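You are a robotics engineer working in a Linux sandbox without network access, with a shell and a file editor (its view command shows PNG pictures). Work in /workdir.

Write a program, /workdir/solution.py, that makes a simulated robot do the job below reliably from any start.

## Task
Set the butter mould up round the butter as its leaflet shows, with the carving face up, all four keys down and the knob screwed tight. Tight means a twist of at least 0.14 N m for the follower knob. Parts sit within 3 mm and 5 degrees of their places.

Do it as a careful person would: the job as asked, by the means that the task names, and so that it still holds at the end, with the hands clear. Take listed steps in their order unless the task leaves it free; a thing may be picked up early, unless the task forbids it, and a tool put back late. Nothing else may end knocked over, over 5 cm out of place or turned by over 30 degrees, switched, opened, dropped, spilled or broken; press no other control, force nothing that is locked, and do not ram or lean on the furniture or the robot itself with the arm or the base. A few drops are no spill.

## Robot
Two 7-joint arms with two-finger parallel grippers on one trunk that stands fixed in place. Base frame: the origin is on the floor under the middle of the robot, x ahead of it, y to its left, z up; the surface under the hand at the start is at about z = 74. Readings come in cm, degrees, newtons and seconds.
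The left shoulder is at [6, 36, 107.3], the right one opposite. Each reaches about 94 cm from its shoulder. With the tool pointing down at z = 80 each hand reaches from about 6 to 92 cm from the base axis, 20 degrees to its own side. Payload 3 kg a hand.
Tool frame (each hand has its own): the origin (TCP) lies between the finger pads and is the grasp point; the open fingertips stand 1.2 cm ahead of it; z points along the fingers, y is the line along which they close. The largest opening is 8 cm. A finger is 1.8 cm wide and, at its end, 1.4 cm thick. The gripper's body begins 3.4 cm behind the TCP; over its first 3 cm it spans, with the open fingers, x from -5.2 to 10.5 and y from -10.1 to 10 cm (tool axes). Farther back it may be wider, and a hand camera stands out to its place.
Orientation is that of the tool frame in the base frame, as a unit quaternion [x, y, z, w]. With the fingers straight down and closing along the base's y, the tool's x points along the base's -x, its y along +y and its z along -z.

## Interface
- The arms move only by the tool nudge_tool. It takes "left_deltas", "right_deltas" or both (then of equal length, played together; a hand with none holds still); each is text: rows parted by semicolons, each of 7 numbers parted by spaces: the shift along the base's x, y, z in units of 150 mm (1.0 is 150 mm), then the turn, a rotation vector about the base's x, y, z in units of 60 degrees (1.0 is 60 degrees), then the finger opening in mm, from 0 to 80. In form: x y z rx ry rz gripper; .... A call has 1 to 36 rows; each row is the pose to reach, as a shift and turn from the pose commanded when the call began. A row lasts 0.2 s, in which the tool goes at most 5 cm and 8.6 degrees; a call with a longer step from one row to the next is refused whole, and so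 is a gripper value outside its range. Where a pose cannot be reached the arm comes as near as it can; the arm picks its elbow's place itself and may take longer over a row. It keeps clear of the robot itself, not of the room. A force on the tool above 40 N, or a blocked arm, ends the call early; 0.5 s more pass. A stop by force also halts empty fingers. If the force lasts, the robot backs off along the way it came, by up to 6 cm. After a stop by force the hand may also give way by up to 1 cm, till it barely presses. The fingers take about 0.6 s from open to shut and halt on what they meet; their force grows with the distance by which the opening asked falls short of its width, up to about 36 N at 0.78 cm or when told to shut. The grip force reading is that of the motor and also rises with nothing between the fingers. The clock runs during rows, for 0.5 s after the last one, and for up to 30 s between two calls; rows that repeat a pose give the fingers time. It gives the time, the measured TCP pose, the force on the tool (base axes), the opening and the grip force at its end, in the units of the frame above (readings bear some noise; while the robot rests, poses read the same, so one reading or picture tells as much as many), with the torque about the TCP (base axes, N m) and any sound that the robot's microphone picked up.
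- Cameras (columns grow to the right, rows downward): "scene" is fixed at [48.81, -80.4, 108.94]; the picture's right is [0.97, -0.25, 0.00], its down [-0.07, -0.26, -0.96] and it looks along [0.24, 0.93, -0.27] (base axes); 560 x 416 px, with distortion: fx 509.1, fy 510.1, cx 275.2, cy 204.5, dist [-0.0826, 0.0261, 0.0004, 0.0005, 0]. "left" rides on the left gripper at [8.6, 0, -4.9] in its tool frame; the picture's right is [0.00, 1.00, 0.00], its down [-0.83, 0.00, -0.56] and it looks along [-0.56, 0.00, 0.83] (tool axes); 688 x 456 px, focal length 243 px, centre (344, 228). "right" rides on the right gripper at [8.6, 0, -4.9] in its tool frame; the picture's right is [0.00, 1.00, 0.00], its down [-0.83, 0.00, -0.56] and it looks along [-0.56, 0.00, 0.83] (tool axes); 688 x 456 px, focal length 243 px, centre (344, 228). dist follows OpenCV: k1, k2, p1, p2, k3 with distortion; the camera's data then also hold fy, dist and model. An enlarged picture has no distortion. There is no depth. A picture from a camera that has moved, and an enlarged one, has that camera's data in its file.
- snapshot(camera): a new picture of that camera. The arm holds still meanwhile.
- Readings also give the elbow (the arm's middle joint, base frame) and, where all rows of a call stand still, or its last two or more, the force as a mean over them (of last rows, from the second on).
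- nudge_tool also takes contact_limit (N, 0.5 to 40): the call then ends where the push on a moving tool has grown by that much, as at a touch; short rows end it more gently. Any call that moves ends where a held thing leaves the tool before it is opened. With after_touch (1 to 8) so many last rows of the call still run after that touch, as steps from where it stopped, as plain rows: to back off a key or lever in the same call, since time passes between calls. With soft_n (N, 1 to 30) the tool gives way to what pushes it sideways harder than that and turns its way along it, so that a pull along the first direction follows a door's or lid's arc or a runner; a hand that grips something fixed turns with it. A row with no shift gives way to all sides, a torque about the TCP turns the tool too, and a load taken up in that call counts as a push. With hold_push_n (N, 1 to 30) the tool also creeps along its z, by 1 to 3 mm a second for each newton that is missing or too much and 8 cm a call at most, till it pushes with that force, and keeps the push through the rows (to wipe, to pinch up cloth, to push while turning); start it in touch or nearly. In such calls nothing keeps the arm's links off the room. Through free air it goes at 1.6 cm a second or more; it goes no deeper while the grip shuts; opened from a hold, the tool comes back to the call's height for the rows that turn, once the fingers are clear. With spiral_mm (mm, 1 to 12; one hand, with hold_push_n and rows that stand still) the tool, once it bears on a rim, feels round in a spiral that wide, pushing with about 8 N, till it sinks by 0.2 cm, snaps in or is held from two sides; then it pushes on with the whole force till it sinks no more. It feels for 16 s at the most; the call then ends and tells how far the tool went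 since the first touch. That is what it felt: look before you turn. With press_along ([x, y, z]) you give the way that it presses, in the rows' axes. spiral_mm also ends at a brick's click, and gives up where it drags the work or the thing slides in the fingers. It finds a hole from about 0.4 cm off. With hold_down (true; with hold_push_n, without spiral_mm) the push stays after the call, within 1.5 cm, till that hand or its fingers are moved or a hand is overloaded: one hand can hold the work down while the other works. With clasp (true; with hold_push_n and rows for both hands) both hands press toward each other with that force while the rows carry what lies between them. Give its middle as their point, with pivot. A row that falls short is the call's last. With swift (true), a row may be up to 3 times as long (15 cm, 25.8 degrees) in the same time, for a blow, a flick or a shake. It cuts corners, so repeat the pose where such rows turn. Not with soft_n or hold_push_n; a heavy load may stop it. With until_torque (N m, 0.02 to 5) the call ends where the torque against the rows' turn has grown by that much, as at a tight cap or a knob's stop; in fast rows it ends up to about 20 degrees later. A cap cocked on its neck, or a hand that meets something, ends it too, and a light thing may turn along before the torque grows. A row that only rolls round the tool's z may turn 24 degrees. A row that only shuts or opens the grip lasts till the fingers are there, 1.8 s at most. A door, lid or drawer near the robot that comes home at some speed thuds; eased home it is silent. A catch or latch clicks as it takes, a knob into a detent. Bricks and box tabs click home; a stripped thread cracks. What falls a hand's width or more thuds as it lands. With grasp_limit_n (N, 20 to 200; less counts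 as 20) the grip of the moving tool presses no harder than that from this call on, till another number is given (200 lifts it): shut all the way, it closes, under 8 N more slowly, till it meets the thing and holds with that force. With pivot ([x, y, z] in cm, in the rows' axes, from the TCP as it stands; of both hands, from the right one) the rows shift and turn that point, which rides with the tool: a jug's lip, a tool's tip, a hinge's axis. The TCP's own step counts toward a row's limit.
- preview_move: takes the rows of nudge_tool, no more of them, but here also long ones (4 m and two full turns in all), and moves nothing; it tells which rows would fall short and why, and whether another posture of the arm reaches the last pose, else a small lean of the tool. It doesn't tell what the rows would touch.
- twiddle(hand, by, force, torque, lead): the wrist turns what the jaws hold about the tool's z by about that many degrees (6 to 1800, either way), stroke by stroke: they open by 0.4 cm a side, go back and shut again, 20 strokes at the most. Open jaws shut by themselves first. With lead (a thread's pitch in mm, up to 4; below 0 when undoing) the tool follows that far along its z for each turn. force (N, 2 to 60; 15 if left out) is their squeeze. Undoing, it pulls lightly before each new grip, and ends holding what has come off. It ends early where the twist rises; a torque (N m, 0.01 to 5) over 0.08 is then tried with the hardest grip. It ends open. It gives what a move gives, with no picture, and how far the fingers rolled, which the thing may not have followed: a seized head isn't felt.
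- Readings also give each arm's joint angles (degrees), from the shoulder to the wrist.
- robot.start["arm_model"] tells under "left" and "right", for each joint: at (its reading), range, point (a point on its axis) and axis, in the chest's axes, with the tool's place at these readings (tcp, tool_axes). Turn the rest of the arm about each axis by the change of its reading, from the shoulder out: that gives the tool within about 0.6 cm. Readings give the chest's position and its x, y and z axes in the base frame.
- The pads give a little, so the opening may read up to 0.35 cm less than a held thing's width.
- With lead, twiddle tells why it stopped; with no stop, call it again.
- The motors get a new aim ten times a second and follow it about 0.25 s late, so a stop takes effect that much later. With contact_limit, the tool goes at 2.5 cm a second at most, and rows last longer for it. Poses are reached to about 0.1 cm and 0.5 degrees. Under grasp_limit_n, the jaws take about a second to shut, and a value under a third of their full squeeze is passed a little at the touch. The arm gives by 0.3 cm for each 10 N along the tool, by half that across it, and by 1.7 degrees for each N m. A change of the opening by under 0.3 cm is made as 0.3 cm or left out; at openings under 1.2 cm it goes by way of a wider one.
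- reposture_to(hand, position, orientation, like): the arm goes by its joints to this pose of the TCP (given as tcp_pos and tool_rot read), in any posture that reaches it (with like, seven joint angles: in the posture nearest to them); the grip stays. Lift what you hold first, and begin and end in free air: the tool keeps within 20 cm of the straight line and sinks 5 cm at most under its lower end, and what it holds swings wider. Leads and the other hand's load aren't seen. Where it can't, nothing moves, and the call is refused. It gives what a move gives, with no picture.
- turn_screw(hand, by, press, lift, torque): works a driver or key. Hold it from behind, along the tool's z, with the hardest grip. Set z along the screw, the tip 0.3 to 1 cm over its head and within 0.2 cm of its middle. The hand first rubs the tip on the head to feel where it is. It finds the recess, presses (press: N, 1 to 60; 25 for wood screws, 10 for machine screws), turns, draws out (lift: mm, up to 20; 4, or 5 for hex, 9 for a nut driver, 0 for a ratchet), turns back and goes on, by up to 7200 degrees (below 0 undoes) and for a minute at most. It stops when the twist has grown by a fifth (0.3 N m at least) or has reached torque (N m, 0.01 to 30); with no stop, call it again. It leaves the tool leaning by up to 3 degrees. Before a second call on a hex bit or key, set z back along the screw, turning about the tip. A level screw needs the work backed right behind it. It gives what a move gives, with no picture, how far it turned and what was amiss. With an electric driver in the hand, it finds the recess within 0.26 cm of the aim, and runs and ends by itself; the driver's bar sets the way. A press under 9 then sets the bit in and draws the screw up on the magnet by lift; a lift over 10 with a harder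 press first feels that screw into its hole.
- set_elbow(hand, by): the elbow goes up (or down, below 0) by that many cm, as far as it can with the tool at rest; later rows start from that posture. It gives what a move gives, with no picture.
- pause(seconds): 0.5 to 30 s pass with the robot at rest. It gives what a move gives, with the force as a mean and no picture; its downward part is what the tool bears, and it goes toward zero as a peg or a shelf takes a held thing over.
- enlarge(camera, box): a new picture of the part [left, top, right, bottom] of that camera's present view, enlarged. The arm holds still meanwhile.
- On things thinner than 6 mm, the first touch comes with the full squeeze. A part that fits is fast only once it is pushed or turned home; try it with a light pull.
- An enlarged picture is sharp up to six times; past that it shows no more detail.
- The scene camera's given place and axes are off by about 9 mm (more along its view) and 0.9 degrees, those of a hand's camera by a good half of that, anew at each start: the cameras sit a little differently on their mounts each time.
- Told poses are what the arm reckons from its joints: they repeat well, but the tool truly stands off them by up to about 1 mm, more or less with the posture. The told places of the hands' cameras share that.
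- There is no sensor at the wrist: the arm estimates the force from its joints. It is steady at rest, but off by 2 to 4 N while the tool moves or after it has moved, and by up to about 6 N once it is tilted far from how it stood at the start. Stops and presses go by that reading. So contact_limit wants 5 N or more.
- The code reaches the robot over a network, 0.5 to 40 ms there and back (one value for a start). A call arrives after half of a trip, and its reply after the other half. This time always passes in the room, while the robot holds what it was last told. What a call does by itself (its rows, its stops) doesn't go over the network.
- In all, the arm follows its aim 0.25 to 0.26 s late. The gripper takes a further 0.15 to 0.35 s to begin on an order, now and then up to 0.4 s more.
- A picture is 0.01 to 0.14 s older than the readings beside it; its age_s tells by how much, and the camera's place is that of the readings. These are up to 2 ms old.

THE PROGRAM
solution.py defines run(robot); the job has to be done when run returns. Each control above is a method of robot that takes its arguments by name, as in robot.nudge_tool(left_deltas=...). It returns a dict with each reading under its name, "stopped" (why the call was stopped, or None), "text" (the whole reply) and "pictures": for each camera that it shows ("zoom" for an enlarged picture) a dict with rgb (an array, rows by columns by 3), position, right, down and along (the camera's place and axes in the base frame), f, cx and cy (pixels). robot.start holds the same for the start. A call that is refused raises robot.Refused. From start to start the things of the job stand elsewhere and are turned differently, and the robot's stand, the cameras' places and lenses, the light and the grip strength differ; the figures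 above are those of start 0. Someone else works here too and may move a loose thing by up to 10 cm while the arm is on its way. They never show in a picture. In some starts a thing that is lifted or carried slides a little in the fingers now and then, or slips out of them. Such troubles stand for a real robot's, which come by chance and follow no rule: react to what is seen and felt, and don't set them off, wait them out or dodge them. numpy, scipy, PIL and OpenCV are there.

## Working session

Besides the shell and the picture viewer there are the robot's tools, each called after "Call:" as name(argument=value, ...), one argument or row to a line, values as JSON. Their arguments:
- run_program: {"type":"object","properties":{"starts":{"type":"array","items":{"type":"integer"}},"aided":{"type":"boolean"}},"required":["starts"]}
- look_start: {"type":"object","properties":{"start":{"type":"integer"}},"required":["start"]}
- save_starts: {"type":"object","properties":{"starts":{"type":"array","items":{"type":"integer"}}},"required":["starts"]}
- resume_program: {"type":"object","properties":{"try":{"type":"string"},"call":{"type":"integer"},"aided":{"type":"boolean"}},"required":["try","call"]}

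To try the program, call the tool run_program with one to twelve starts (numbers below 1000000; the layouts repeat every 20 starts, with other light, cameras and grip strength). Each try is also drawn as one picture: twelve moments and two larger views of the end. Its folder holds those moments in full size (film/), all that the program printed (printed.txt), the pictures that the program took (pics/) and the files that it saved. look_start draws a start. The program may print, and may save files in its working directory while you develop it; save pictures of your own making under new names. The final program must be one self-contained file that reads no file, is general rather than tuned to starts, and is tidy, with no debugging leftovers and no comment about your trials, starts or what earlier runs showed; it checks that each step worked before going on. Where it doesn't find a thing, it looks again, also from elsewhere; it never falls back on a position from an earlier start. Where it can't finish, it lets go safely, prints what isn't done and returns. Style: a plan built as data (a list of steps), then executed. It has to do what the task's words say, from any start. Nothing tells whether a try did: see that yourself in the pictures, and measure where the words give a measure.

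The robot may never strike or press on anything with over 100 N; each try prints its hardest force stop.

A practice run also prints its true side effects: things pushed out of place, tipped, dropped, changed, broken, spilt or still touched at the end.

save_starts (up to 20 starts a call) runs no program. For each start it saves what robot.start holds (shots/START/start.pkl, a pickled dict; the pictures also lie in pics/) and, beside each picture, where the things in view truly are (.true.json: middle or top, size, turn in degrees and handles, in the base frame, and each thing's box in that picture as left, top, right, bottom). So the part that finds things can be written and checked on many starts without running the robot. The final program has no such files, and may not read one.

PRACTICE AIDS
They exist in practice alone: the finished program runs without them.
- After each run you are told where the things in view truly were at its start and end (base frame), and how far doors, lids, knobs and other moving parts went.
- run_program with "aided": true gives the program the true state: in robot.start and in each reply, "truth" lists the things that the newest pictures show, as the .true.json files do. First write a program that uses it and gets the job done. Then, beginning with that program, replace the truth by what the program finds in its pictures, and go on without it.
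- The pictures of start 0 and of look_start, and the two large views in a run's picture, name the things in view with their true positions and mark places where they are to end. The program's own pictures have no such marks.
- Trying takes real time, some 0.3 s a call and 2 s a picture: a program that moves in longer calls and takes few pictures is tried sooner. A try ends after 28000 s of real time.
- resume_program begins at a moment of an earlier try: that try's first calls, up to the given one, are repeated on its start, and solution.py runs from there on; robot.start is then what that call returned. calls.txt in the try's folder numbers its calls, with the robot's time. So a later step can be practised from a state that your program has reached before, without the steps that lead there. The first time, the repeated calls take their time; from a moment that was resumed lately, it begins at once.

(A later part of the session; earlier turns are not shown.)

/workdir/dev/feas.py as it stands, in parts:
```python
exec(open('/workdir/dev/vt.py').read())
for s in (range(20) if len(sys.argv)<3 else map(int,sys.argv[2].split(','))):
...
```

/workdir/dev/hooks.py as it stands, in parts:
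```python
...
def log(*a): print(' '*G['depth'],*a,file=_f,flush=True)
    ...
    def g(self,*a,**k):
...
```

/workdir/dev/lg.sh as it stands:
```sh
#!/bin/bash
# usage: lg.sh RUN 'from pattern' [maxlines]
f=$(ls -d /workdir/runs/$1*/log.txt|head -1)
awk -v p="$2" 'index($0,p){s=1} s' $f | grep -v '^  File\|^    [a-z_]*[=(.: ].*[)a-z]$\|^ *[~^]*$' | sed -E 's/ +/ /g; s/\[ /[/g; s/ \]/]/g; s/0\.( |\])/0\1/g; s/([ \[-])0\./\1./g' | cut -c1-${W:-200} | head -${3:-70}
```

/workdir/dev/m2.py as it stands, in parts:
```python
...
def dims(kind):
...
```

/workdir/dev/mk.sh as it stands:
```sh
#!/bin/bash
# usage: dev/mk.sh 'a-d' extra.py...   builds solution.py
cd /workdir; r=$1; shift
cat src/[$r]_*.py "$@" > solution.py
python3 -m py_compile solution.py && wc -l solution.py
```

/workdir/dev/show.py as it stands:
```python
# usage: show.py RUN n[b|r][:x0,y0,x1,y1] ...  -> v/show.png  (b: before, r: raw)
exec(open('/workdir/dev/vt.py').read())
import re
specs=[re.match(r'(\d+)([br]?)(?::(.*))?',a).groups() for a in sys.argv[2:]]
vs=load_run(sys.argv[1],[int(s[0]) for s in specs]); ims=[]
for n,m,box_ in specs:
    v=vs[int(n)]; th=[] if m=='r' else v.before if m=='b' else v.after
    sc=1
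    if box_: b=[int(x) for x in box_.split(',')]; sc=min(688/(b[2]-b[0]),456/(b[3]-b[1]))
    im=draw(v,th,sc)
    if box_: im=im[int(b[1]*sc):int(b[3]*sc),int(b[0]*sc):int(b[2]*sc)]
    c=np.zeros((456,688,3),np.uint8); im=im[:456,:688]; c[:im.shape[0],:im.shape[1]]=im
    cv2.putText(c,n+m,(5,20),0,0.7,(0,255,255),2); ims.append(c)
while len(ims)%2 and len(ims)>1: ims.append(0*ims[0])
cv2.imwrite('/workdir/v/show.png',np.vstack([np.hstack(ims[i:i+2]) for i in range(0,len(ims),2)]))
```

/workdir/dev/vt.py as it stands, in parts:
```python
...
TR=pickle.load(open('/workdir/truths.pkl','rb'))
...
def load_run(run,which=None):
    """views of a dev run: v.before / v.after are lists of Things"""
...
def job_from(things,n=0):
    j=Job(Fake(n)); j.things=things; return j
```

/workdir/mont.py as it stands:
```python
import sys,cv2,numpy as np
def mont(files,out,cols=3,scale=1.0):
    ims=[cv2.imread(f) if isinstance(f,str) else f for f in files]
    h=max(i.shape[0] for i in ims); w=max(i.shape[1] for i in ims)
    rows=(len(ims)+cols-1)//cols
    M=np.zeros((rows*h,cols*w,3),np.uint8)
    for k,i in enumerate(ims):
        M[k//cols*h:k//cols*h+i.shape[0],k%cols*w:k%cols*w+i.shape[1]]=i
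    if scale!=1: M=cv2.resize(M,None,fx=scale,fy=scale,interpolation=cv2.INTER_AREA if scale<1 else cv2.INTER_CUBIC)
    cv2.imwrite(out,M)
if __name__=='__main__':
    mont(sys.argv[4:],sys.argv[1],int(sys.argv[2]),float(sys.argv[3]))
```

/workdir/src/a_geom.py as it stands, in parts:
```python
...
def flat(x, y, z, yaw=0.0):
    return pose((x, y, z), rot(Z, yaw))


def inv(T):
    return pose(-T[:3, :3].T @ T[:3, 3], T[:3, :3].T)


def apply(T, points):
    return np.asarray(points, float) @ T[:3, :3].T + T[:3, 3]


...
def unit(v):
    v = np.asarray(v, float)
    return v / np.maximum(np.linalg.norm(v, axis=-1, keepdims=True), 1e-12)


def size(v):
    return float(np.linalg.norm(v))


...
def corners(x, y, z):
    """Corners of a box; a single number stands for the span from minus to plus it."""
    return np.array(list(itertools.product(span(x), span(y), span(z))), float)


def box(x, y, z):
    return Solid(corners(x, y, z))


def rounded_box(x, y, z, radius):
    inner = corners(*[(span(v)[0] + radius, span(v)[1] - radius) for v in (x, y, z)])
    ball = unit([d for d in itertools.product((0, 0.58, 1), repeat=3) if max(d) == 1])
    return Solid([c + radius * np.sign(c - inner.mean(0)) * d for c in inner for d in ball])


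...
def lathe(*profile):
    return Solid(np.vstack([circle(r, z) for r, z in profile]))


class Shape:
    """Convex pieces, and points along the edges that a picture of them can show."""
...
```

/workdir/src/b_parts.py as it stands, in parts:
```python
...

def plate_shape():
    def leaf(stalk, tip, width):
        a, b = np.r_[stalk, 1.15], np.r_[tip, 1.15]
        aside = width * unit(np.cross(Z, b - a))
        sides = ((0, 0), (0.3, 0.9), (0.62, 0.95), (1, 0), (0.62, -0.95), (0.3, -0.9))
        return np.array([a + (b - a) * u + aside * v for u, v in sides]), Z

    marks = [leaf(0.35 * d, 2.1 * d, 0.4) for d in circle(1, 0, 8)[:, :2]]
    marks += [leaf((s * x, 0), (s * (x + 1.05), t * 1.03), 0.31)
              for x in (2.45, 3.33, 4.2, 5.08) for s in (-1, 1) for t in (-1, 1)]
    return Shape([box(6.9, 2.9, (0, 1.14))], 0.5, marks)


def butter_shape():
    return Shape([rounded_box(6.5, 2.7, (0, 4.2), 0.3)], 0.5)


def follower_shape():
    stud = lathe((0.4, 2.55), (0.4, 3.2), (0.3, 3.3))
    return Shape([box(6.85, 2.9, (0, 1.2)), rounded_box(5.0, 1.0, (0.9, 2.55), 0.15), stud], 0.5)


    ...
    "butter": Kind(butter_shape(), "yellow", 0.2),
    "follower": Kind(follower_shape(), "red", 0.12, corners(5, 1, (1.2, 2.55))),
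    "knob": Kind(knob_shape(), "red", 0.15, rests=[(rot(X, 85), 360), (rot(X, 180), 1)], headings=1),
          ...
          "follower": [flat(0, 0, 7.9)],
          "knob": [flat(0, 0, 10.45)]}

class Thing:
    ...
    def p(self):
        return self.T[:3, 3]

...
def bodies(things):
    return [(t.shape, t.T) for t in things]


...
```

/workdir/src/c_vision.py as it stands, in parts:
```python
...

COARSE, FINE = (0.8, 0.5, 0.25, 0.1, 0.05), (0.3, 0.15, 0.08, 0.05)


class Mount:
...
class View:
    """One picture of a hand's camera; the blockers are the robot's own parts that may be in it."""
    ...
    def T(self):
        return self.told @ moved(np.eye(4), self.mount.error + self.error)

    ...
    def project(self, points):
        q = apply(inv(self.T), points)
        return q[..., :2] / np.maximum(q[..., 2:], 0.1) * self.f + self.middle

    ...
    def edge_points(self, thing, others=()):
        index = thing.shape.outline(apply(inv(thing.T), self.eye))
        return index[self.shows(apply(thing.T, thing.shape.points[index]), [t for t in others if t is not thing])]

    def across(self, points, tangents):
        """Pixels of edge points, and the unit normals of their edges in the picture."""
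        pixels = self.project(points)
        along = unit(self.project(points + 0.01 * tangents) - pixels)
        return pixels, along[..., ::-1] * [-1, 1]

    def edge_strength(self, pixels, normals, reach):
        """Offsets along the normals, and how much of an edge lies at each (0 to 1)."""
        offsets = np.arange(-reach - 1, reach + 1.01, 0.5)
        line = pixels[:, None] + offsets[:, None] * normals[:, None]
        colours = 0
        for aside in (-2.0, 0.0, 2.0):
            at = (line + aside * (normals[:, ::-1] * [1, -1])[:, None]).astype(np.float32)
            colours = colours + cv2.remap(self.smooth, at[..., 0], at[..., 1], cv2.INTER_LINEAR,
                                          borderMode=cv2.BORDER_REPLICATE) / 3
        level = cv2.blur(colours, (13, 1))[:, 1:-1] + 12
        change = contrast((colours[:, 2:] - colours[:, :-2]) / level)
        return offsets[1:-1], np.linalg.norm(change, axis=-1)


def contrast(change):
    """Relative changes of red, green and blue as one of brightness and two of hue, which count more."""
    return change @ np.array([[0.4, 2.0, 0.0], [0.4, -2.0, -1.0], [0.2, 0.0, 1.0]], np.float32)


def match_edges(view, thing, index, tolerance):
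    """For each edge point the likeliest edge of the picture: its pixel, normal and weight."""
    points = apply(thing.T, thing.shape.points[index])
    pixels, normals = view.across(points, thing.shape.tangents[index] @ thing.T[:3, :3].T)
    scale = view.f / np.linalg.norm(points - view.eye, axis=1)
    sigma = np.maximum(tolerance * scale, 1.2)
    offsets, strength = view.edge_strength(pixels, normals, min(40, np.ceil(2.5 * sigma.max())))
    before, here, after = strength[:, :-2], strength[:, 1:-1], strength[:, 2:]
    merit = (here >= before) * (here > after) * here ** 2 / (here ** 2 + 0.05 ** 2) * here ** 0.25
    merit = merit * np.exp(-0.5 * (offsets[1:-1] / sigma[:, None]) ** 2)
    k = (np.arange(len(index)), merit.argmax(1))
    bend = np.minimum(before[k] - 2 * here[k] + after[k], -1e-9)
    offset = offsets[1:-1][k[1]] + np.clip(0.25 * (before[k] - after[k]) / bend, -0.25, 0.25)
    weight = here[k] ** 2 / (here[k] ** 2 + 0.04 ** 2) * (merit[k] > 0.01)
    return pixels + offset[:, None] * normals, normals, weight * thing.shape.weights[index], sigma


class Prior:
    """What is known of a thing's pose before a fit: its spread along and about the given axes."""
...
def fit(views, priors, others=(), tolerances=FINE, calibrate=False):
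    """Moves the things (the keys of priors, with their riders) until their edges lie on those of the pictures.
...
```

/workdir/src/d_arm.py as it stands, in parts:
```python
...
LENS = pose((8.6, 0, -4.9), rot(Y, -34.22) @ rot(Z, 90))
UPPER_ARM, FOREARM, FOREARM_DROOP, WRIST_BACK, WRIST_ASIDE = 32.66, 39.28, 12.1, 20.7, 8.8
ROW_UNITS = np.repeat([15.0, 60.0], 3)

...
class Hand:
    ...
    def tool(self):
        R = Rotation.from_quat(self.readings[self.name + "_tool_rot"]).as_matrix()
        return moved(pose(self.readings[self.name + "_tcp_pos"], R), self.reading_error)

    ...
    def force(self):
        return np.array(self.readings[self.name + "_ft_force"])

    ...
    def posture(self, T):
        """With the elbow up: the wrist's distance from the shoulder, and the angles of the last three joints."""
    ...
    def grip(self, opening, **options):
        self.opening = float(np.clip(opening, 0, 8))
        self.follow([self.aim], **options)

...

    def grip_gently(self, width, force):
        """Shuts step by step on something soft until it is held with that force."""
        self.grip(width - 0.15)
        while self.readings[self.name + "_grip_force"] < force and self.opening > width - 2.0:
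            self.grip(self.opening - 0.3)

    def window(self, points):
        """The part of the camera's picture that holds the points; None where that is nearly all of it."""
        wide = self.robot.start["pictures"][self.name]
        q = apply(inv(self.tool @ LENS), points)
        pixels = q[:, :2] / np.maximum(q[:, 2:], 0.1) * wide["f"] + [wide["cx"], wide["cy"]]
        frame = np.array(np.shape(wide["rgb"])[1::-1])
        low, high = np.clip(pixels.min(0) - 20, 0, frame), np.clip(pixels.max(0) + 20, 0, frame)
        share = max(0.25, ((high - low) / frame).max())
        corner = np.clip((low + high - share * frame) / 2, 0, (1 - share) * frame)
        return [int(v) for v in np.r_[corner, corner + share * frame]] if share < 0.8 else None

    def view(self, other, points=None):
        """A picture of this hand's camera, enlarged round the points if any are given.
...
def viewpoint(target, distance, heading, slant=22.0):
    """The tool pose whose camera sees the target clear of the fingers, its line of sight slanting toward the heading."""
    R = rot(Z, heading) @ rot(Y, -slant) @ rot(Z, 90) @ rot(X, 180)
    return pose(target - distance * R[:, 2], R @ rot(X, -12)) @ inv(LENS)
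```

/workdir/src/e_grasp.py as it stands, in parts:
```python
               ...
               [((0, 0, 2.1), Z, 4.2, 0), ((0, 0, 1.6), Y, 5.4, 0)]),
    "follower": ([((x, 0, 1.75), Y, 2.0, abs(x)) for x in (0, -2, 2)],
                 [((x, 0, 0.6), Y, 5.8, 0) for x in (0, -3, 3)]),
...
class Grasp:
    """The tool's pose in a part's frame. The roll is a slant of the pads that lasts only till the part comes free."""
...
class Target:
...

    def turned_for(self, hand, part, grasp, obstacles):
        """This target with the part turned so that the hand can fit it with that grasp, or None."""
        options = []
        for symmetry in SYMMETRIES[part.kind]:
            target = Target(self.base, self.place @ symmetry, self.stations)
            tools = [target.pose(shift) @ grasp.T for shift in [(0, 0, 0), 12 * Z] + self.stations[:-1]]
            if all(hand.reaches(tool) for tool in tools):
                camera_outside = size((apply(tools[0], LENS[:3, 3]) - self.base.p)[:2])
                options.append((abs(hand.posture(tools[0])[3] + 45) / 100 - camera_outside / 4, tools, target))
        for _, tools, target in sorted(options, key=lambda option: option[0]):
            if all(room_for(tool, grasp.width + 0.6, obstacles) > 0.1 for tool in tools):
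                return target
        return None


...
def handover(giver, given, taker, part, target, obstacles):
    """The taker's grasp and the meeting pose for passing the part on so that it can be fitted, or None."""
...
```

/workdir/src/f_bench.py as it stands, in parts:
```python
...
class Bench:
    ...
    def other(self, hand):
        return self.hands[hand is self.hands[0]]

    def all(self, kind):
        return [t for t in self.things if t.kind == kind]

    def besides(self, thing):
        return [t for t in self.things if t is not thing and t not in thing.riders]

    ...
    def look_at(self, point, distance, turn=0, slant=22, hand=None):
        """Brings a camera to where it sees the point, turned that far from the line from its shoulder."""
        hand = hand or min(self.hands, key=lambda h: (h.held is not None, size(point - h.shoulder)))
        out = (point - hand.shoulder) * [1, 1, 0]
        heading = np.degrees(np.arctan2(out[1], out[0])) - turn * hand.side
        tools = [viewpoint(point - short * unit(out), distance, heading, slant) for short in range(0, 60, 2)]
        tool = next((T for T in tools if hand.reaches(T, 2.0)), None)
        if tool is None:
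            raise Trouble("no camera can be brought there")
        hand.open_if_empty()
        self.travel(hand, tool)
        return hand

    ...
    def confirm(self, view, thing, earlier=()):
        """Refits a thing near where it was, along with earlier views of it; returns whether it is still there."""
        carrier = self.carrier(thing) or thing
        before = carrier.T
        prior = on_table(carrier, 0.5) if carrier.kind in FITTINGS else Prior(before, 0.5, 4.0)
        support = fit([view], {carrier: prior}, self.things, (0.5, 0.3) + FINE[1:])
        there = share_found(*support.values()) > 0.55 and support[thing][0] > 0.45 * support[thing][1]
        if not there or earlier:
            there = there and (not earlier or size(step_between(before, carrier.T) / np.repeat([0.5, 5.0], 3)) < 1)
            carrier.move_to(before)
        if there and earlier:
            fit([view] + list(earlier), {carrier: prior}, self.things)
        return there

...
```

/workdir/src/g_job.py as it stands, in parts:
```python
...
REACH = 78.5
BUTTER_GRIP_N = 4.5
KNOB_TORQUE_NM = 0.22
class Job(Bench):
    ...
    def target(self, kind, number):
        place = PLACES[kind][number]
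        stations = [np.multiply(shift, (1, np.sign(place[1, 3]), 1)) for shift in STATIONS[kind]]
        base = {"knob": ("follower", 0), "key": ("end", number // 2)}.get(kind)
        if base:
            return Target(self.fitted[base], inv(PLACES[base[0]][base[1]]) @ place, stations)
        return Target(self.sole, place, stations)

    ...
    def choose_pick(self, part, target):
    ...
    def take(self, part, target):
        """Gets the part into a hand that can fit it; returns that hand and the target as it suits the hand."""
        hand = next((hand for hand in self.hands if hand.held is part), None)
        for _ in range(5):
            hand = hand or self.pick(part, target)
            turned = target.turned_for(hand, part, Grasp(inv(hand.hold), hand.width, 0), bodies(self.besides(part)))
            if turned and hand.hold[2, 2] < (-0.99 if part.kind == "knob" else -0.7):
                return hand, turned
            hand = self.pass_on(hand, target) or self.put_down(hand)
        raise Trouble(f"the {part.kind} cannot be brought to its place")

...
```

View /workdir/v/show.png

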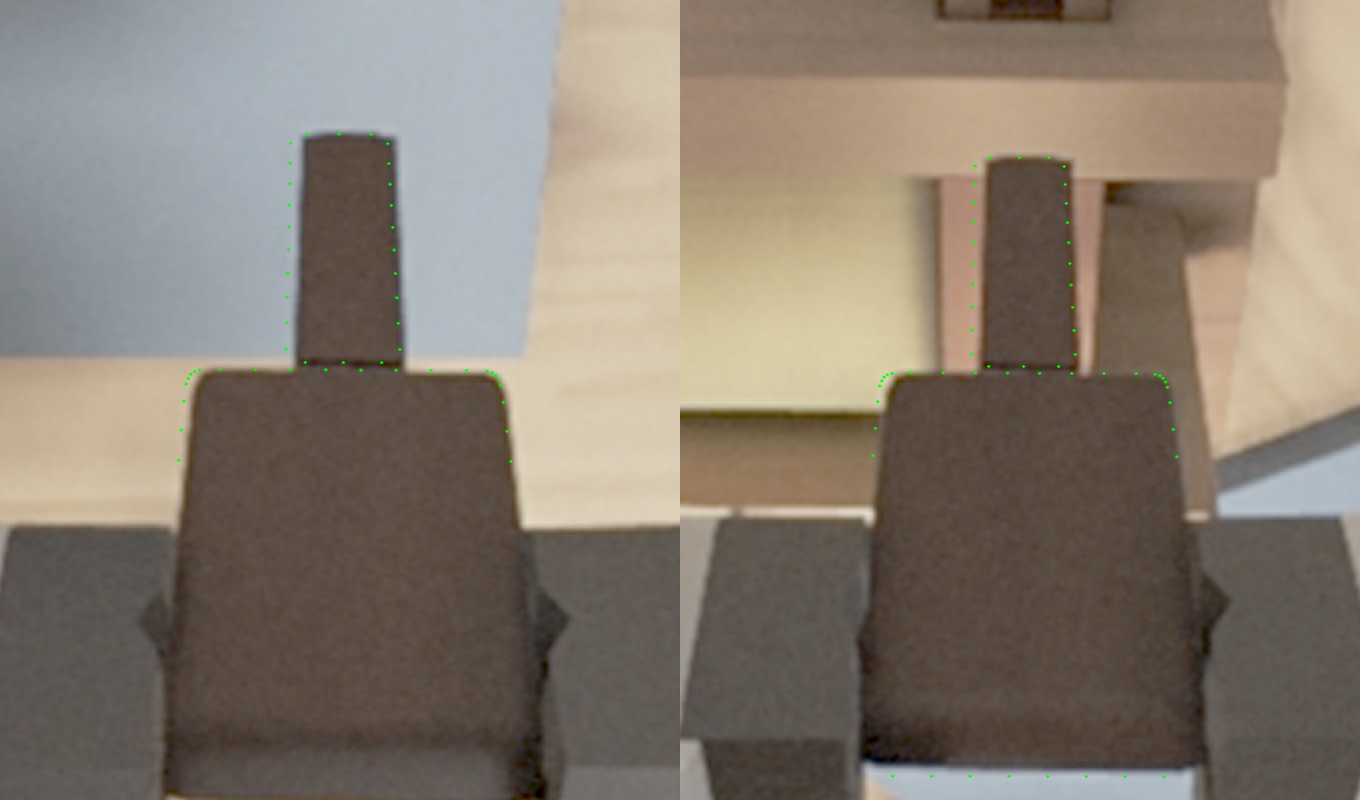

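```bash
cd /workdir && cat > dev/q.py <<'E'
exec(open('/workdir/dev/vt.py').read())
GAM=1.0; RAW=False
def edge_strength(self, pixels, normals, reach):
        offsets = np.arange(-reach - 1, reach + 1.01, 0.5)
        line = pixels[:, None] + offsets[:, None] * normals[:, None]
        colours = 0
        for aside in (-2.0, 0.0, 2.0):
            at = (line + aside * (normals[:, ::-1] * [1, -1])[:, None]).astype(np.float32)
            colours = colours + cv2.remap(self.smooth, at[..., 0], at[..., 1], cv2.INTER_LINEAR, borderMode=cv2.BORDER_REPLICATE) / 3
        level = cv2.blur(colours, (13, 1))[:, 1:-1] + 12
        change = contrast((colours[:, 2:] - colours[:, :-2]) / level)
        self.lv=level.mean(-1); self.col=colours.mean(-1)[:,1:-1]+1
        return offsets[1:-1], np.linalg.norm(change, axis=-1)
View.edge_strength=edge_strength
def match_edges(view, thing, index, tolerance):
    points = apply(thing.T, thing.shape.points[index])
    pixels, normals = view.across(points, thing.shape.tangents[index] @ thing.T[:3, :3].T)
    scale = view.f / np.linalg.norm(points - view.eye, axis=1)
    sigma = np.maximum(tolerance * scale, 1.2)
    offsets, strength = view.edge_strength(pixels, normals, min(40, np.ceil(2.5 * sigma.max())))
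    before, here, after = strength[:, :-2], strength[:, 1:-1], strength[:, 2:]
    merit = (here >= before) * (here > after) * here ** 2 / (here ** 2 + 0.05 ** 2) * here ** 0.25
    merit = merit * np.exp(-0.5 * (offsets[1:-1] / sigma[:, None]) ** 2)
    k = (np.arange(len(index)), merit.argmax(1))
    s2=np.log(strength*(view.lv if RAW else 1)*view.col**(GAM-1)+1e-9); b,h,a=s2[:,:-2][k],s2[:,1:-1][k],s2[:,2:][k]
    bend = np.minimum(b - 2 * h + a, -1e-9)
    offset = offsets[1:-1][k[1]] + np.clip(0.25 * (b - a) / bend, -1, 1)
    weight = here[k] ** 2 / (here[k] ** 2 + 0.04 ** 2) * (merit[k] > 0.01)
    return pixels + offset[:, None] * normals, normals, weight * thing.shape.weights[index], sigma
cases=[]
for run,ns in (('013',[12,30,40,47,55,63]),('012',[12,19,28,33])):
    vs=load_run(run,ns+[n+1 for n in ns])
    for n in ns:
        v=vs[n]
        if v.log['held'] is None: print('no',run,n); continue
        hold=inv(v.log['tool'])@v.before[v.log['held']].T
        for m in (n,n+1): cases.append((run,m,vs[m],hold))
for run,m,v,hold in cases:
    out=''
    for RAW,GAM in ((0,1),(1,1),(1,1.6),(1,2.2)):
        k=v.before[v.log['held']]; tool=v.told@inv(LENS) if run=='013' or 1 else 0; k.T=tool@hold
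        if run=='012' and m in(12,19,28,33): pass
        T0=k.T
        fit([v],{k:Prior(k.T,(0.4,0.15,0.4),(1.5,6,2),tool[:3,:3])},v.before)
        d=(k.centre-apply(T0,k.shape.centre)); out+='  %5.2f'%(d@unit(k.centre-v.eye))
    print(run,m,k.kind,out)
E
export OMP_NUM_THREADS=1 OPENBLAS_NUM_THREADS=1; python3 dev/q.py
```

```text
013 12 end   -0.07  -0.06  -0.06  -0.05
013 13 end   -0.06  -0.06  -0.05  -0.05
013 30 plate    0.04   0.04   0.04   0.04
013 31 plate    0.05   0.05   0.05   0.05
013 40 butter    0.27   0.26   0.26   0.23
013 41 butter    0.25   0.25   0.26   0.27
013 47 side   -0.07  -0.04  -0.01  -0.01
013 48 side    0.12   0.11   0.07   0.00
013 55 side    0.06   0.05   0.04  -0.00
013 56 side    0.00   0.04   0.03   0.00
013 63 key    0.25   0.18   0.07   0.01
013 64 key    0.27   0.21   0.12   0.06
012 12 end   -0.06  -0.06  -0.05  -0.05
012 13 end   -0.06  -0.05  -0.05  -0.04
012 19 end   -0.11  -0.11  -0.10  -0.10
012 20 end   -0.11  -0.11  -0.10  -0.10
012 28 plate    0.07   0.07   0.07   0.08Traceback (most recent call last):
  File "/workdir/dev/q.py", line 41, in <module>
    k=v.before[v.log['held']]; tool=v.told@inv(LENS) if run=='013' or 1 else 0; k.T=tool@hold
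      ~~~~~~~~^^^^^^^^^^^^^^^
TypeError: list indices must be integers or slices, not NoneType
```

```bash
cd /workdir && python3 - <<'E'
s=open('src/c_vision.py').read()
s=s.replace('''        """Offsets along the normals, and how much of an edge lies at each (0 to 1)."""''','''        """Offsets along the normals, how much of an edge lies at each (0 to 1), and how steeply the light changes there."""''')
s=s.replace('''        change = contrast((colours[:, 2:] - colours[:, :-2]) / level)
        return offsets[1:-1], np.linalg.norm(change, axis=-1)
''','''        strength = np.linalg.norm(contrast((colours[:, 2:] - colours[:, :-2]) / level), axis=-1)
        return offsets[1:-1], strength, strength * level.mean(-1) * (colours[:, 1:-1].mean(-1) + 1) ** (GAMMA - 1)
''')
s=s.replace("offsets, strength = view.edge_strength(","offsets, strength, steepness = view.edge_strength(")
s=s.replace('''    bend = np.minimum(before[k] - 2 * here[k] + after[k], -1e-9)
    offset = offsets[1:-1][k[1]] + np.clip(0.25 * (before[k] - after[k]) / bend, -0.25, 0.25)
''','''    a, b, c = [np.log(steepness[k[0], k[1] + i] + 1e-9) for i in range(3)]
    offset = offsets[1:-1][k[1]] + np.clip(0.25 * (a - c) / np.minimum(a - 2 * b + c, -1e-9), -1, 1)
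''')
s=s.replace("(0.3, 0.15, 0.08, 0.05)\n","(0.3, 0.15, 0.08, 0.05)\nGAMMA = 2.2\n")
open('src/c_vision.py','w').write(s)
s=open('src/f_bench.py').read()
s=s.replace("> 0.55 and support[thing][0] > 0.45 * support[thing][1]","> 0.55 and (thing is carrier or support[thing][0] > 0.45 * support[thing][1])")
open('src/f_bench.py','w').write(s)
s=open('src/d_arm.py').read()
a=s.index('    def grip_gently'); b=s.index('    def window')
s=s[:a]+'''    def grip_gently(self, width, force):
        """Shuts step by step on something soft until it is held with about that force."""
        opening = width - 0.12
        while opening > width - 2.0:
            self.grip(opening)
            lack = force - self.readings[self.name + "_grip_force"]
            if lack < 1.0:
                return
            if lack < 0.3 * SOFT_N_PER_CM:
                self.grip(opening + 0.35)
            opening -= min(0.3, lack / SOFT_N_PER_CM)

'''+s[b:]
s=s.replace("ROW_UNITS =","SOFT_N_PER_CM = 13.0\nROW_UNITS =")
open('src/d_arm.py','w').write(s)
s=open('src/g_job.py').read()
s=s.replace("BUTTER_GRIP_N = 4.5","BUTTER_GRIP_N = 5.0")
open('src/g_job.py','w').write(s)
E
dev/mk.sh a-h dev/hooks.py
```

```text
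1603 solution.py
```

Call:
run_program(
  starts=[13],
  aided=true,
)

```text
start 13: the program ran to its end; ended at 578 s after 313 calls; force stops 0; side effects: none; picture: runs/014_start13/film.png
truly, at the start (base frame, cm): mould sole middle [63.1, 7.3, 75.4], turned -3.0 degrees; mould end middle [60.0, 42.7, 78.5], turned -86.0 degrees; mould side middle [72.6, 34.5, 78.0], turned -86.0 degrees; mould end middle [60.4, 36.7, 78.5], turned -86.0 degrees; mould side middle [78.1, 34.9, 78.0], turned -86.0 degrees; mould key middle [66.4, 30.6, 77.2], turned -86.0 degrees; mould key middle [66.8, 24.6, 77.2], turned -86.0 degrees; mould key middle [61.4, 30.3, 77.2], turned -86.0 degrees; mould key middle [61.8, 24.3, 77.2], turned -86.0 degrees; carved print plate middle [67.3, -26.5, 75.8], turned 92.0 degrees; butter block middle [81.4, -23.0, 77.2], turned 160.0 degrees; mould follower middle [52.7, -17.6, 76.8], turned -41.0 degrees; follower knob middle [44.8, 22.4, 75.7], turned -156.0 degrees; mould rack middle [66.1, 34.1, 74.9], turned -86.0 degrees; mould parts board middle [66.0, -21.0, 74.6], turned -90.0 degrees; striped shirt middle [67.1, 59.6, 77.0], its own corners (two of the hem, then the upper outer ends) [[68.3, 56.4, 74.9], [69.0, 59.0, 74.1], [75.8, 65.4, 74.1], [57.2, 56.9, 74.2]], the middle of its top edge [65.5, 64.0, 74.2], 21% lying open
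truly, at the end (base frame, cm): mould sole middle [63.1, 7.3, 75.4], turned -3.0 degrees; mould end middle [55.2, 7.7, 79.5], turned -3.0 degrees; mould side middle [63.3, 11.0, 80.0], turned -3.0 degrees; mould end middle [71.0, 6.8, 79.5], turned -3.0 degrees; mould side middle [62.9, 3.5, 80.0], turned -3.0 degrees; mould key middle [55.0, 2.8, 82.0], turned -3.0 degrees; mould key middle [55.5, 12.5, 82.0], turned -3.0 degrees; mould key middle [70.7, 1.9, 82.0], turned -4.0 degrees; mould key middle [71.3, 11.7, 82.0], turned -3.0 degrees; carved print plate middle [63.1, 7.3, 77.1], turned -3.0 degrees; butter block middle [63.0, 7.3, 79.8], turned -3.0 degrees; mould follower middle [63.1, 7.3, 83.5], turned 178.0 degrees; follower knob middle [44.8, 22.4, 75.7], turned -156.0 degrees; mould rack middle [66.1, 34.1, 74.9], turned -86.0 degrees; mould leaflet middle [94.3, 7.5, 87.3], turned -93.0 degrees; mould parts board middle [66.0, -21.0, 74.6], turned -90.0 degrees
EXC Trouble('no camera can be brought there')
```

```bash
cd /workdir; dev/lg.sh 014 'survey' 400 | grep '>\|!!\|\*\|misfit\|N [0-9]\.[0-9]' | head -60
```

```text
 > survey call 0 t .0
 > bring_sole_near call 19 t 64.8
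 > fit_part end 0 call 19 t 64.8
 misfit [v14] .53 [.03 -.03 .05 -.02 -.15 -.15] end 142/167 true[-0 -.11 -.08] 
 > fit_part end 1 call 43 t 137.8
 misfit [v21] .53 [.03 -0 .04 .02 -.17 -.03] end 141/167 true[-.03 -.07 -.07] 
 > fit_part plate 0 call 63 t 168.6
 > pass_on right . call 77 t 193.4
 > put_down right call 77 t 193.4
 * right [66.07 -40.02 75.62] F [-1.1, -.2, 3.4] gap 5.78 38.8 ['stopped in row 12 (right hand): touch']
 > pass_on right . call 98 t 234.9
 > put_down right call 98 t 234.9
 * right [66.05 -40.04 75.72] F [-.2, -.8, 1.4] gap 5.78 39.9 ['stopped in row 12 (right hand): touch']
 misfit [v41] .48 [.04 .02 .01 -.1 .33 -.06] pla 164/174 true[.15 .03 -.06] 
 > fit_part butter 0 call 133 t 292.5
 grip right 5.28 gap 5.32 N 2.0 
 grip right 5.05 gap 5.17 N 5.7 
 misfit [v50] .48 [-.09 .02 -.11 -.05 .11 .29] but 85/88 true[.15 0 .04] 
 > fit_part side 0 call 159 t 331.8
 misfit [v58] .46 [-.01 -.02 -.11 .15 -.19 -.08] sid 83/85 true[-.02 -.1 .07] 
 > fit_part side 1 call 182 t 370.8
 misfit [v66] .47 [-.02 -.04 -.11 .21 -.28 -.33] sid 81/85 true[.09 -.08 .06] 
 > fit_part key 0 call 204 t 407.3
 misfit [v73] .54 [.03 .05 -.03 1.65 -.17 .27] key 39/47 true[.06 -.11 .05] 
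 > fit_part key 1 call 226 t 441.4
 misfit [v80] .46 [-0 .05 .02 -.19 -.11 -.11] key 28/28 true[.01 -.08 -.03] 
 > fit_part key 2 call 247 t 473.6
 misfit [v87] .56 [.02 -.14 -.1 -.16 -.19 .4] key 39/47 true[.04 .01 .06] 
 > fit_part key 3 call 267 t 504.8
 misfit [v94] .45 [-.01 .08 -.01 -.22 .09 .02] key 28/28 true[.06 -.1 .02] 
 > fit_part follower 0 call 287 t 534.8
 misfit [v103] .67 [.07 0 -.04 0 -.03 .61] fol 89/133 true[.15 .01 -.02] 
 > fit_part knob 0 call 313 t 578.1
 !! examine no camera can be brought there
<run_path>.Trouble: no camera can be brought there
```

```bash
cd /workdir && dev/lg.sh 014 'fit_part plate' 24 | grep -v confirm; dev/lg.sh 014 'fit_part follower' 24; dev/lg.sh 014 'fit_part key 0' 16
```

```text
 > fit_part plate 0 call 63 t 168.6
 examine [v22,v23] plate@[67.15 -26.47 75.78]/92/t0 pla 460/505 true[.15 -.03 .02] 
 choose_pick plate@[67.15 -26.47 75.78]/92/t0 [right,G(p[-2. 0 1.68] z[0 0 -1.] y[0 1. 0] w5.8 r0 o8.0)] J[53.76 .01 30.36 -85.14] 
 grip right .00 gap 5.78 N 40.1 
 measure_hold v26 tcp[-2. .01 1.47] lean[0 0 -1.] pla 221/234 true[.18 -.01 -.03] 
 > pass_on right . call 77 t 193.4
 > put_down right call 77 t 193.4
 * right [66.07 -40.02 75.62] F [-1.1, -.2, 3.4] gap 5.78 38.8 ['stopped in row 12 (right hand): touch']
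 grip right 6.70 gap 6.69 N .0 
 examine [v27,v28] plate@[63.99 -40.01 74.61]/-180/t0 pla 451/505 true[.21 -.09 -.01] 
 choose_pick plate@[63.99 -40.01 74.61]/-180/t0 [right,G(p[-2. 0 1.68] z[0 0 -1.] y[0 1. 0] w5.8 r0 o8.0)] J[52.54 .17 27.87 -183.66] 
 grip right .00 gap 5.78 N 39.7 
 measure_hold v31 tcp[-2.01 .02 1.58] lean[.01 -0 -1.] pla 217/234 true[.17 -.04 -.1] 
 > pass_on right . call 98 t 234.9
 > put_down right call 98 t 234.9
 * right [66.05 -40.04 75.72] F [-.2, -.8, 1.4] gap 5.78 39.9 ['stopped in row 12 (right hand): touch']
 grip right 6.70 gap 6.69 N .0 
 examine [v32,v33] plate@[63.91 -39.94 74.6]/180/t0 pla 451/505 true[.19 -.06 -0] 
 choose_pick plate@[63.91 -39.94 74.6]/180/t0 [right,G(p[-2. 0 1.68] z[0 0 -1.] y[0 1. 0] w5.8 r0 o8.0)] J[52.41 .05 27.57 -183.69] 
 > fit_part follower 0 call 287 t 534.8
 examine [v95,v96] follower@[52.49 -17.6 76.85]/139/t0 fol 220/317 true[.21 -0 -.05] 
 choose_pick follower@[52.49 -17.6 76.85]/139/t0 [right,G(p[-.16 0 2.69] z[.17 0 -.98] y[0 1. 0] w2.0 r0 o4.4)] J[44.04 19.19 27.69 -135.84] 
 confirm v97 True follower@[52.48 -17.6 76.86]/139/t0 step[-.01 .01 .01 .19 .04 .05] fol 320/471 true[.22 -0 -.06] 
 confirm v98 True follower@[52.51 -17.61 76.88]/139/t0 step[.02 -.01 .02 -.13 .24 .09] fol 317/465 true[.19 .01 -.08] 
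 grip right .00 gap 2.15 N 40.3 
 measure_hold v99 tcp[-.1 -.06 2.65] lean[.17 .02 -.98] fol 71/98 true[.18 .08 -.1] 
 measure_hold v100 tcp[-.08 -.01 2.56] lean[.15 .03 -.99] fol 61/95 true[.21 .04 -.23] 
 confirm v100 True sole@[62.85 7.27 75.47]/177/t0 step[-.24 -.08 .07 -0 .15 -.03] sol 32/34 end 20/24 end 47/58 but 8/10 sid 13/15 sid 13/16 key 20/20 key 17/22 key 18/19 true[.25 .03 -.07] 
 measure off[-.27 -.07 4.12 .26 1.54 -.94] F[-.2 .4 .8] ae[.03 .05 .09] 
 measure_hold v101 tcp[-.08 -.02 2.57] lean[.16 .02 -.99] fol 61/95 true[.24 .04 -.17] 
 confirm v101 True sole@[62.88 7.26 75.43]/177/t0 step[.04 -.01 -.04 .01 -.09 .02] sol 37/38 end 22/29 end 67/79 but 2/3 sid 31/35 sid 35/42 key 14/14 key 20/21 key 28/29 true[.22 .04 -.03] 
 measure off[.03 .01 1.79 -.03 -.25 .13] F[1.2 -.2 1.7] ae[-.01 -.04 -.03] 
 measure_hold v102 tcp[-.09 -.09 2.67] lean[.17 .03 -.98] fol 60/86 true[.19 -.06 -.03] 
 confirm v102 True sole@[62.86 7.28 75.44]/177/t0 step[-.03 .01 .01 .05 .03 .07] sol 6/10 end 22/26 end 64/79 sid 39/46 sid 49/55 key 4/5 key 7/7 key 14/14 true[.24 .02 -.04] 
 measure off[-.03 -.07 .04 .59 -.57 .48] F[.4 -.5 6.6] ae[.03 .04 .2] 
 grip right 2.90 gap 2.94 N .1 
 confirm v103 True sole@[62.87 7.27 75.42]/177/t0 step[.02 -.01 -.02 -.09 .03 .01] sol 72/77 end 74/101 end 57/72 sid 82/93 sid 80/96 key 30/31 key 29/30 key 30/30 key 28/30 true[.23 .03 -.02] 
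 misfit [v103] .67 [.07 0 -.04 0 -.03 .61] fol 89/133 true[.15 .01 -.02] 
 > fit_part knob 0 call 313 t 578.1
 !! examine no camera can be brought there
 Traceback (most recent call last):
 hand, turned = self.take(part, target)
 hand, grasp = self.come_over(part, target)
 > fit_part key 0 call 204 t 407.3
 choose_pick key@[61.75 24.35 77.23]/-86/t0 [left,G(p[0 0 5.4] z[0 0 -1.] y[1. 0 0] w2.2 r0 o4.6)] J[48.6 .01 27.91 -164.28] 
 confirm v67 True key@[61.77 24.36 77.16]/-86/t0 step[.03 .01 -.07 -.03 -.02 -0] rac 36/37 key 56/58 key 52/59 key 41/48 key 37/47 true[.03 -.06 .04] 
 confirm v68 True key@[61.79 24.34 77.2]/-86/t0 step[.01 -.02 .03 .01 .04 0] rac 31/32 key 55/58 key 53/61 key 38/43 key 17/25 true[.01 -.04 0] 
 grip left .00 gap 2.13 N 40.7 
 measure_hold v69 tcp[.02 .04 5.43] lean[-.01 .01 -1.] key 48/50 true[.09 -.12 0] 
 measure_hold v70 tcp[.03 .07 5.45] lean[-.01 .01 -1.] key 48/50 true[.06 -.09 -.01] 
 confirm v70 True sole@[63.04 7.35 75.44]/177/t0 step[-0 .01 -0 -0 .07 -.02] sol 12/21 end 56/79 end 15/24 but 32/41 sid 92/126 sid 45/56 true[.06 -.05 -.04] 
 measure off[-.03 .05 5.99 -.31 .18 .14] F[0 -.8 -.1] ae[.05 0 -.01] 
 measure_hold v71 tcp[.02 -.03 5.4] lean[-.01 .02 -1.] key 43/50 true[-.03 -.08 -.11] 
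 confirm v71 True sole@[63.06 7.28 75.38]/177/t0 step[.02 -.06 -.05 -.02 -.01 .09] sol 3/16 end 49/59 end 1/2 but 0/21 sid 91/108 sid 37/42 true[.04 .02 .02] 
 measure off[.02 -.01 3.44 .94 -.11 .33] F[1.2 -1. .5] ae[-.01 -.04 .04] 
 measure_hold v72 tcp[.03 .16 5.49] lean[-.01 -.02 -1.] key 24/27 true[.06 .02 .03] 
 confirm v72 True sole@[63.06 7.31 75.41]/177/t0 step[0 .03 .02 -.01 -.04 -.15] sol 2/14 end 58/73 but 2/14 sid 50/65 sid 39/44 true[.04 -.01 -.01] 
 measure off[0 -.05 -.03 -1.9 .02 .12] F[-1.3 .5 4.6] ae[.01 .08 .24] 
 grip left 3.10 gap 3.12 N .0 
```

```bash
cd /workdir && export OMP_NUM_THREADS=1 OPENBLAS_NUM_THREADS=1; python3 dev/show.py 014 95 96 98 101
```

```text
(no output)
```

View /workdir/v/show.png

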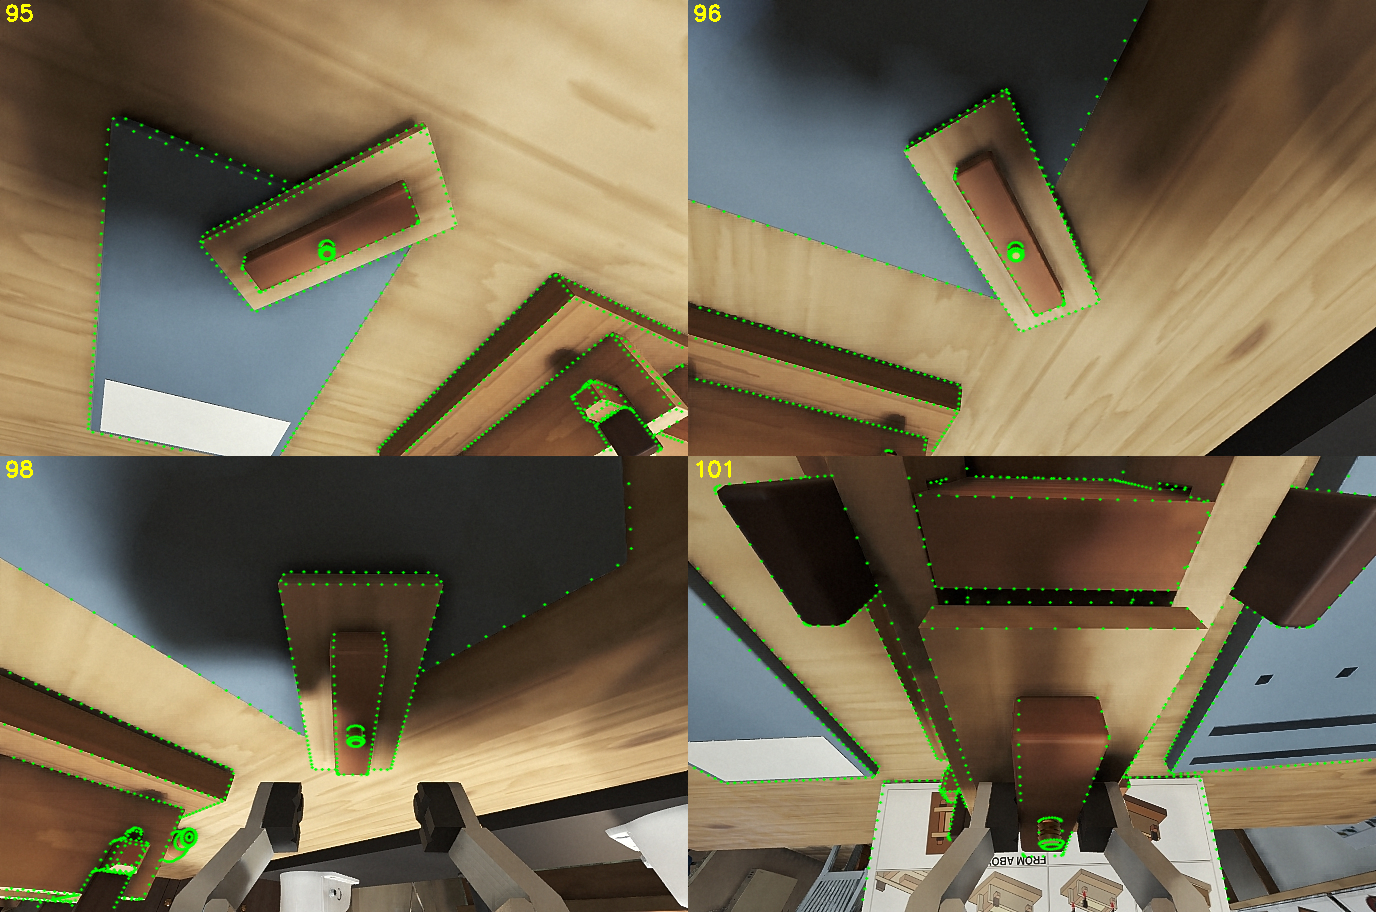

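```bash
cd /workdir && cat > dev/dims.py <<'E'
exec(open('/workdir/dev/vt.py').read())
def score(groups,shape,refit=True):
    tot=np.zeros(2)
    for views,t,others in groups:
        t.shape=shape; T=t.T
        for v in views: v.error=np.zeros(6)
        fit(views,{t:Prior(T,0.5,4)},others,(0.12,0.06))
        for v in views:
            i=v.edge_points(t,others)
            if not len(i): continue
            px,n,w,s=match_edges(v,t,i,0.06); miss=np.sum((px-v.project(apply(t.T,t.shape.points[i])))*n,1)
            tot+=np.sum(w*np.exp(-0.5*(miss/0.8)**2)),t.shape.weights[i].sum()
        t.T=T
    return tot[0]/tot[1]
def tune(groups,make,p,steps=(0.08,0.04,0.02)):
    best=score(groups,make(**p)); print('start',round(best,3),flush=True)
    for st in steps:
        for k in p:
            for d in (st,-st):
                n=0
                while n<5:
                    q=dict(p); q[k]=round(p[k]+d,3); s=score(groups,make(**q))
                    if s>best+2e-4: best,p,n=s,q,n+1
                    else: break
                if n: break
        print(round(best,3),p,flush=True)
def group(run,ns,kind,k=0):
    vs=load_run(run,ns); th=vs[ns[-1]].after; t=[x for x in th if x.kind==kind][k]
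    return [vs[n] for n in ns],t,[x for x in th if x is not t and size(x.centre-t.centre)<20]
E
cat > dev/q.py <<'E'
exec(open('/workdir/dev/dims.py').read())
if sys.argv[1]=='f':
  def make(a,b,c,d,e,f,r,h):
    stud = lathe((r, f), (r, h-0.1), (r-0.1, h))
    return Shape([box(a, b, (0, c)), rounded_box(d, e, (0.9, f), 0.15), stud], 0.5,[(corners(d,e,(c+0.01,c+0.01))[[0,2,6,4]],Z)])
  tune([group('014',[95,96,97,98],'follower')],make,dict(a=6.85,b=2.9,c=1.2,d=5.0,e=1.1,f=2.55,r=0.4,h=3.3))
else:
  def make(a,b,c,r): return Shape([rounded_box(a, b, (0, c), r)], 0.5)
  tune([group('013',[36,37,38,39],'butter'),group('014',[42,43,44,45],'butter')],make,dict(a=6.5,b=2.7,c=4.2,r=0.3))
  marks=None
  def make(a,b,c,m):
    src=open('/workdir/src/b_parts.py').read(); src=src[src.index('def plate_shape'):src.index('def butter_shape')].replace('1.15',str(m)).replace('box(6.9, 2.9, (0, 1.14))',f'box({a},{b},(0,{c}))'); exec(src,globals()); return plate_shape()
  tune([group('013',[26,27,28,29],'plate'),group('014',[22,23,24,25],'plate')],make,dict(a=6.9,b=2.9,c=1.14,m=1.15),(0.04,0.02))
E
export OMP_NUM_THREADS=1 OPENBLAS_NUM_THREADS=1; python3 dev/q.py f > v/a.txt & python3 dev/q.py b; wait; cat v/a.txt
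```

```text
start 0.832
0.886 {'a': 6.5, 'b': 2.7, 'c': 4.12, 'r': 0.38}
0.894 {'a': 6.5, 'b': 2.7, 'c': 4.16, 'r': 0.42}
0.897 {'a': 6.5, 'b': 2.7, 'c': 4.22, 'r': 0.42}
start 0.82
0.828 {'a': 6.9, 'b': 2.9, 'c': 1.1, 'm': 1.15}
0.829 {'a': 6.88, 'b': 2.9, 'c': 1.1, 'm': 1.15}
start 0.752
0.774 {'a': 6.85, 'b': 2.9, 'c': 1.12, 'd': 5.0, 'e': 1.1, 'f': 2.47, 'r': 0.24, 'h': 3.3}
0.804 {'a': 6.85, 'b': 2.9, 'c': 1.04, 'd': 4.96, 'e': 1.1, 'f': 2.43, 'r': 0.28, 'h': 3.26}
0.806 {'a': 6.85, 'b': 2.9, 'c': 1.04, 'd': 4.98, 'e': 1.1, 'f': 2.41, 'r': 0.28, 'h': 3.26}
```

```bash
cd /workdir && python3 - <<'E'
s=open('src/b_parts.py').read()
s=s.replace('''    stud = lathe((0.4, 2.55), (0.4, 3.2), (0.3, 3.3))
    return Shape([box(6.85, 2.9, (0, 1.2)), rounded_box(5.0, 1.0, (0.9, 2.55), 0.15), stud], 0.5)''','''    stud = lathe((0.3, 2.4), (0.3, 3.2), (0.2, 3.3))
    ridge_foot = corners(5.0, 1.1, (1.06, 1.06))[[0, 2, 6, 4]]
    return Shape([box(6.85, 2.9, (0, 1.05)), rounded_box(5.0, 1.1, (0.8, 2.4), 0.15), stud], 0.5, [(ridge_foot, Z)])''')
s=s.replace("rounded_box(6.5, 2.7, (0, 4.2), 0.3)","rounded_box(6.5, 2.7, (0, 4.2), 0.4)")
s=s.replace("box(6.9, 2.9, (0, 1.14))","box(6.89, 2.9, (0, 1.11))")
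s=s.replace("corners(5, 1, (1.2, 2.55))","corners(5, 1.1, (1.05, 2.4))")
s=s.replace("flat(0, 0, 10.45)","flat(0, 0, 10.3)")
open('src/b_parts.py','w').write(s)
s=open('src/e_grasp.py').read()
s=s.replace("((x, 0, 1.75), Y, 2.0, abs(x))","((x, 0, 2.5), Y, 2.2, abs(x))")
s=s.replace('''    def turned_for(self, hand, part, grasp, obstacles):''','''    def turned_for(self, hand, part, grasp, obstacles, room=0.1):''')
s=s.replace("grasp.width + 0.6, obstacles) > 0.1 for","grasp.width + 0.6, obstacles) > room for")
open('src/e_grasp.py','w').write(s)
s=open('src/g_job.py').read()
s=s.replace("Grasp(inv(hand.hold), hand.width, 0), bodies(self.besides(part)))\n            if turned","Grasp(inv(hand.hold), hand.width, 0), bodies(self.besides(part)), -0.2)\n            if turned")
open('src/g_job.py','w').write(s)
s=open('src/f_bench.py').read()
a=s.index('        heading = np.degrees(np.arctan2(out[1]'); b=s.index('        tool = next((T for T in tools')
s=s[:a]+'''        heading = np.degrees(np.arctan2(out[1], out[0])) - turn * hand.side
        changes = itertools.product(range(-16, 60, 2), (0, 6, 12, 18), (0, 30, -30, 60))
        tools = (viewpoint(point - short * unit(out), distance, heading - more * hand.side, slant - steeper)
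                 for short, steeper, more in sorted(changes, key=lambda change: np.abs(change) @ [1, 0.5, 0.2]))
'''+s[b:]
open('src/f_bench.py','w').write(s)
E
cat > dev/q.py <<'E'
exec(open('/workdir/dev/vt.py').read())
print([(x['name'],x['size']) for x in TR[0] if 'foll' in x['name'] or 'plate' in x['name']])
vs=load_run('014',[103]); j=job_from(vs[103].after,13)
k=j.all('knob')[0]; print(k.T); j.fitted['follower',0]=j.all('follower')[0]; tg=j.target('knob',0)
t0=time.time(); h,g=j.choose_pick(k,tg); print(h.name,g.T,g.roll,g.opening,h.posture(g.tool(k.T)),time.time()-t0)
tk,m=handover(h,g,j.other(h),k,tg,bodies(j.besides(k))); print(tk.T,m@g.T,m@tk.T,h.posture(m@g.T),j.other(h).posture(m@tk.T),sep='\n')
E
export OMP_NUM_THREADS=1 OPENBLAS_NUM_THREADS=1; python3 dev/q.py
```

```text
[('carved print plate', [13.8, 5.8, 1.2]), ('mould follower', [13.7, 5.8, 3.3]), ('follower knob', [3.6, 3.6, 4.4])]
[[-0.987 -0.031  0.158 44.335]
 [ 0.16  -0.269  0.95  20.283]
 [ 0.013  0.963  0.27  75.068]
 [ 0.     0.     0.     1.   ]]
right [[ 0.     1.     0.     0.   ]
 [ 0.259  0.    -0.966  0.483]
 [-0.966  0.    -0.259  0.729]
 [ 0.     0.     0.     1.   ]] 0 4.8 (60.60252861672679, np.float64(0.5166503058753547), np.float64(37.51654827585752), np.float64(-25.078514648586776)) 3.5872244834899902
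[[ 0.  -1.   0.   0. ]
 [-1.   0.   0.   0. ]
 [ 0.   0.  -1.   3.3]
 [ 0.   0.   0.   1. ]]
[[ 0.    -1.     0.    58.   ]
 [-0.793  0.     0.609 -1.948]
 [-0.609  0.    -0.793 99.255]
 [ 0.     0.     0.     1.   ]]
[[  0.      1.      0.     58.   ]
 [  0.793   0.     -0.609   0.   ]
 [ -0.609   0.     -0.793 101.   ]
 [  0.      0.      0.      1.   ]]
(49.678081700374925, np.float64(53.75424048558161), np.float64(42.02858462250708), np.float64(-102.0975015141767))
(50.594683015858365, np.float64(52.01351396197013), np.float64(42.45519927221956), np.float64(-98.3428510102913))
```

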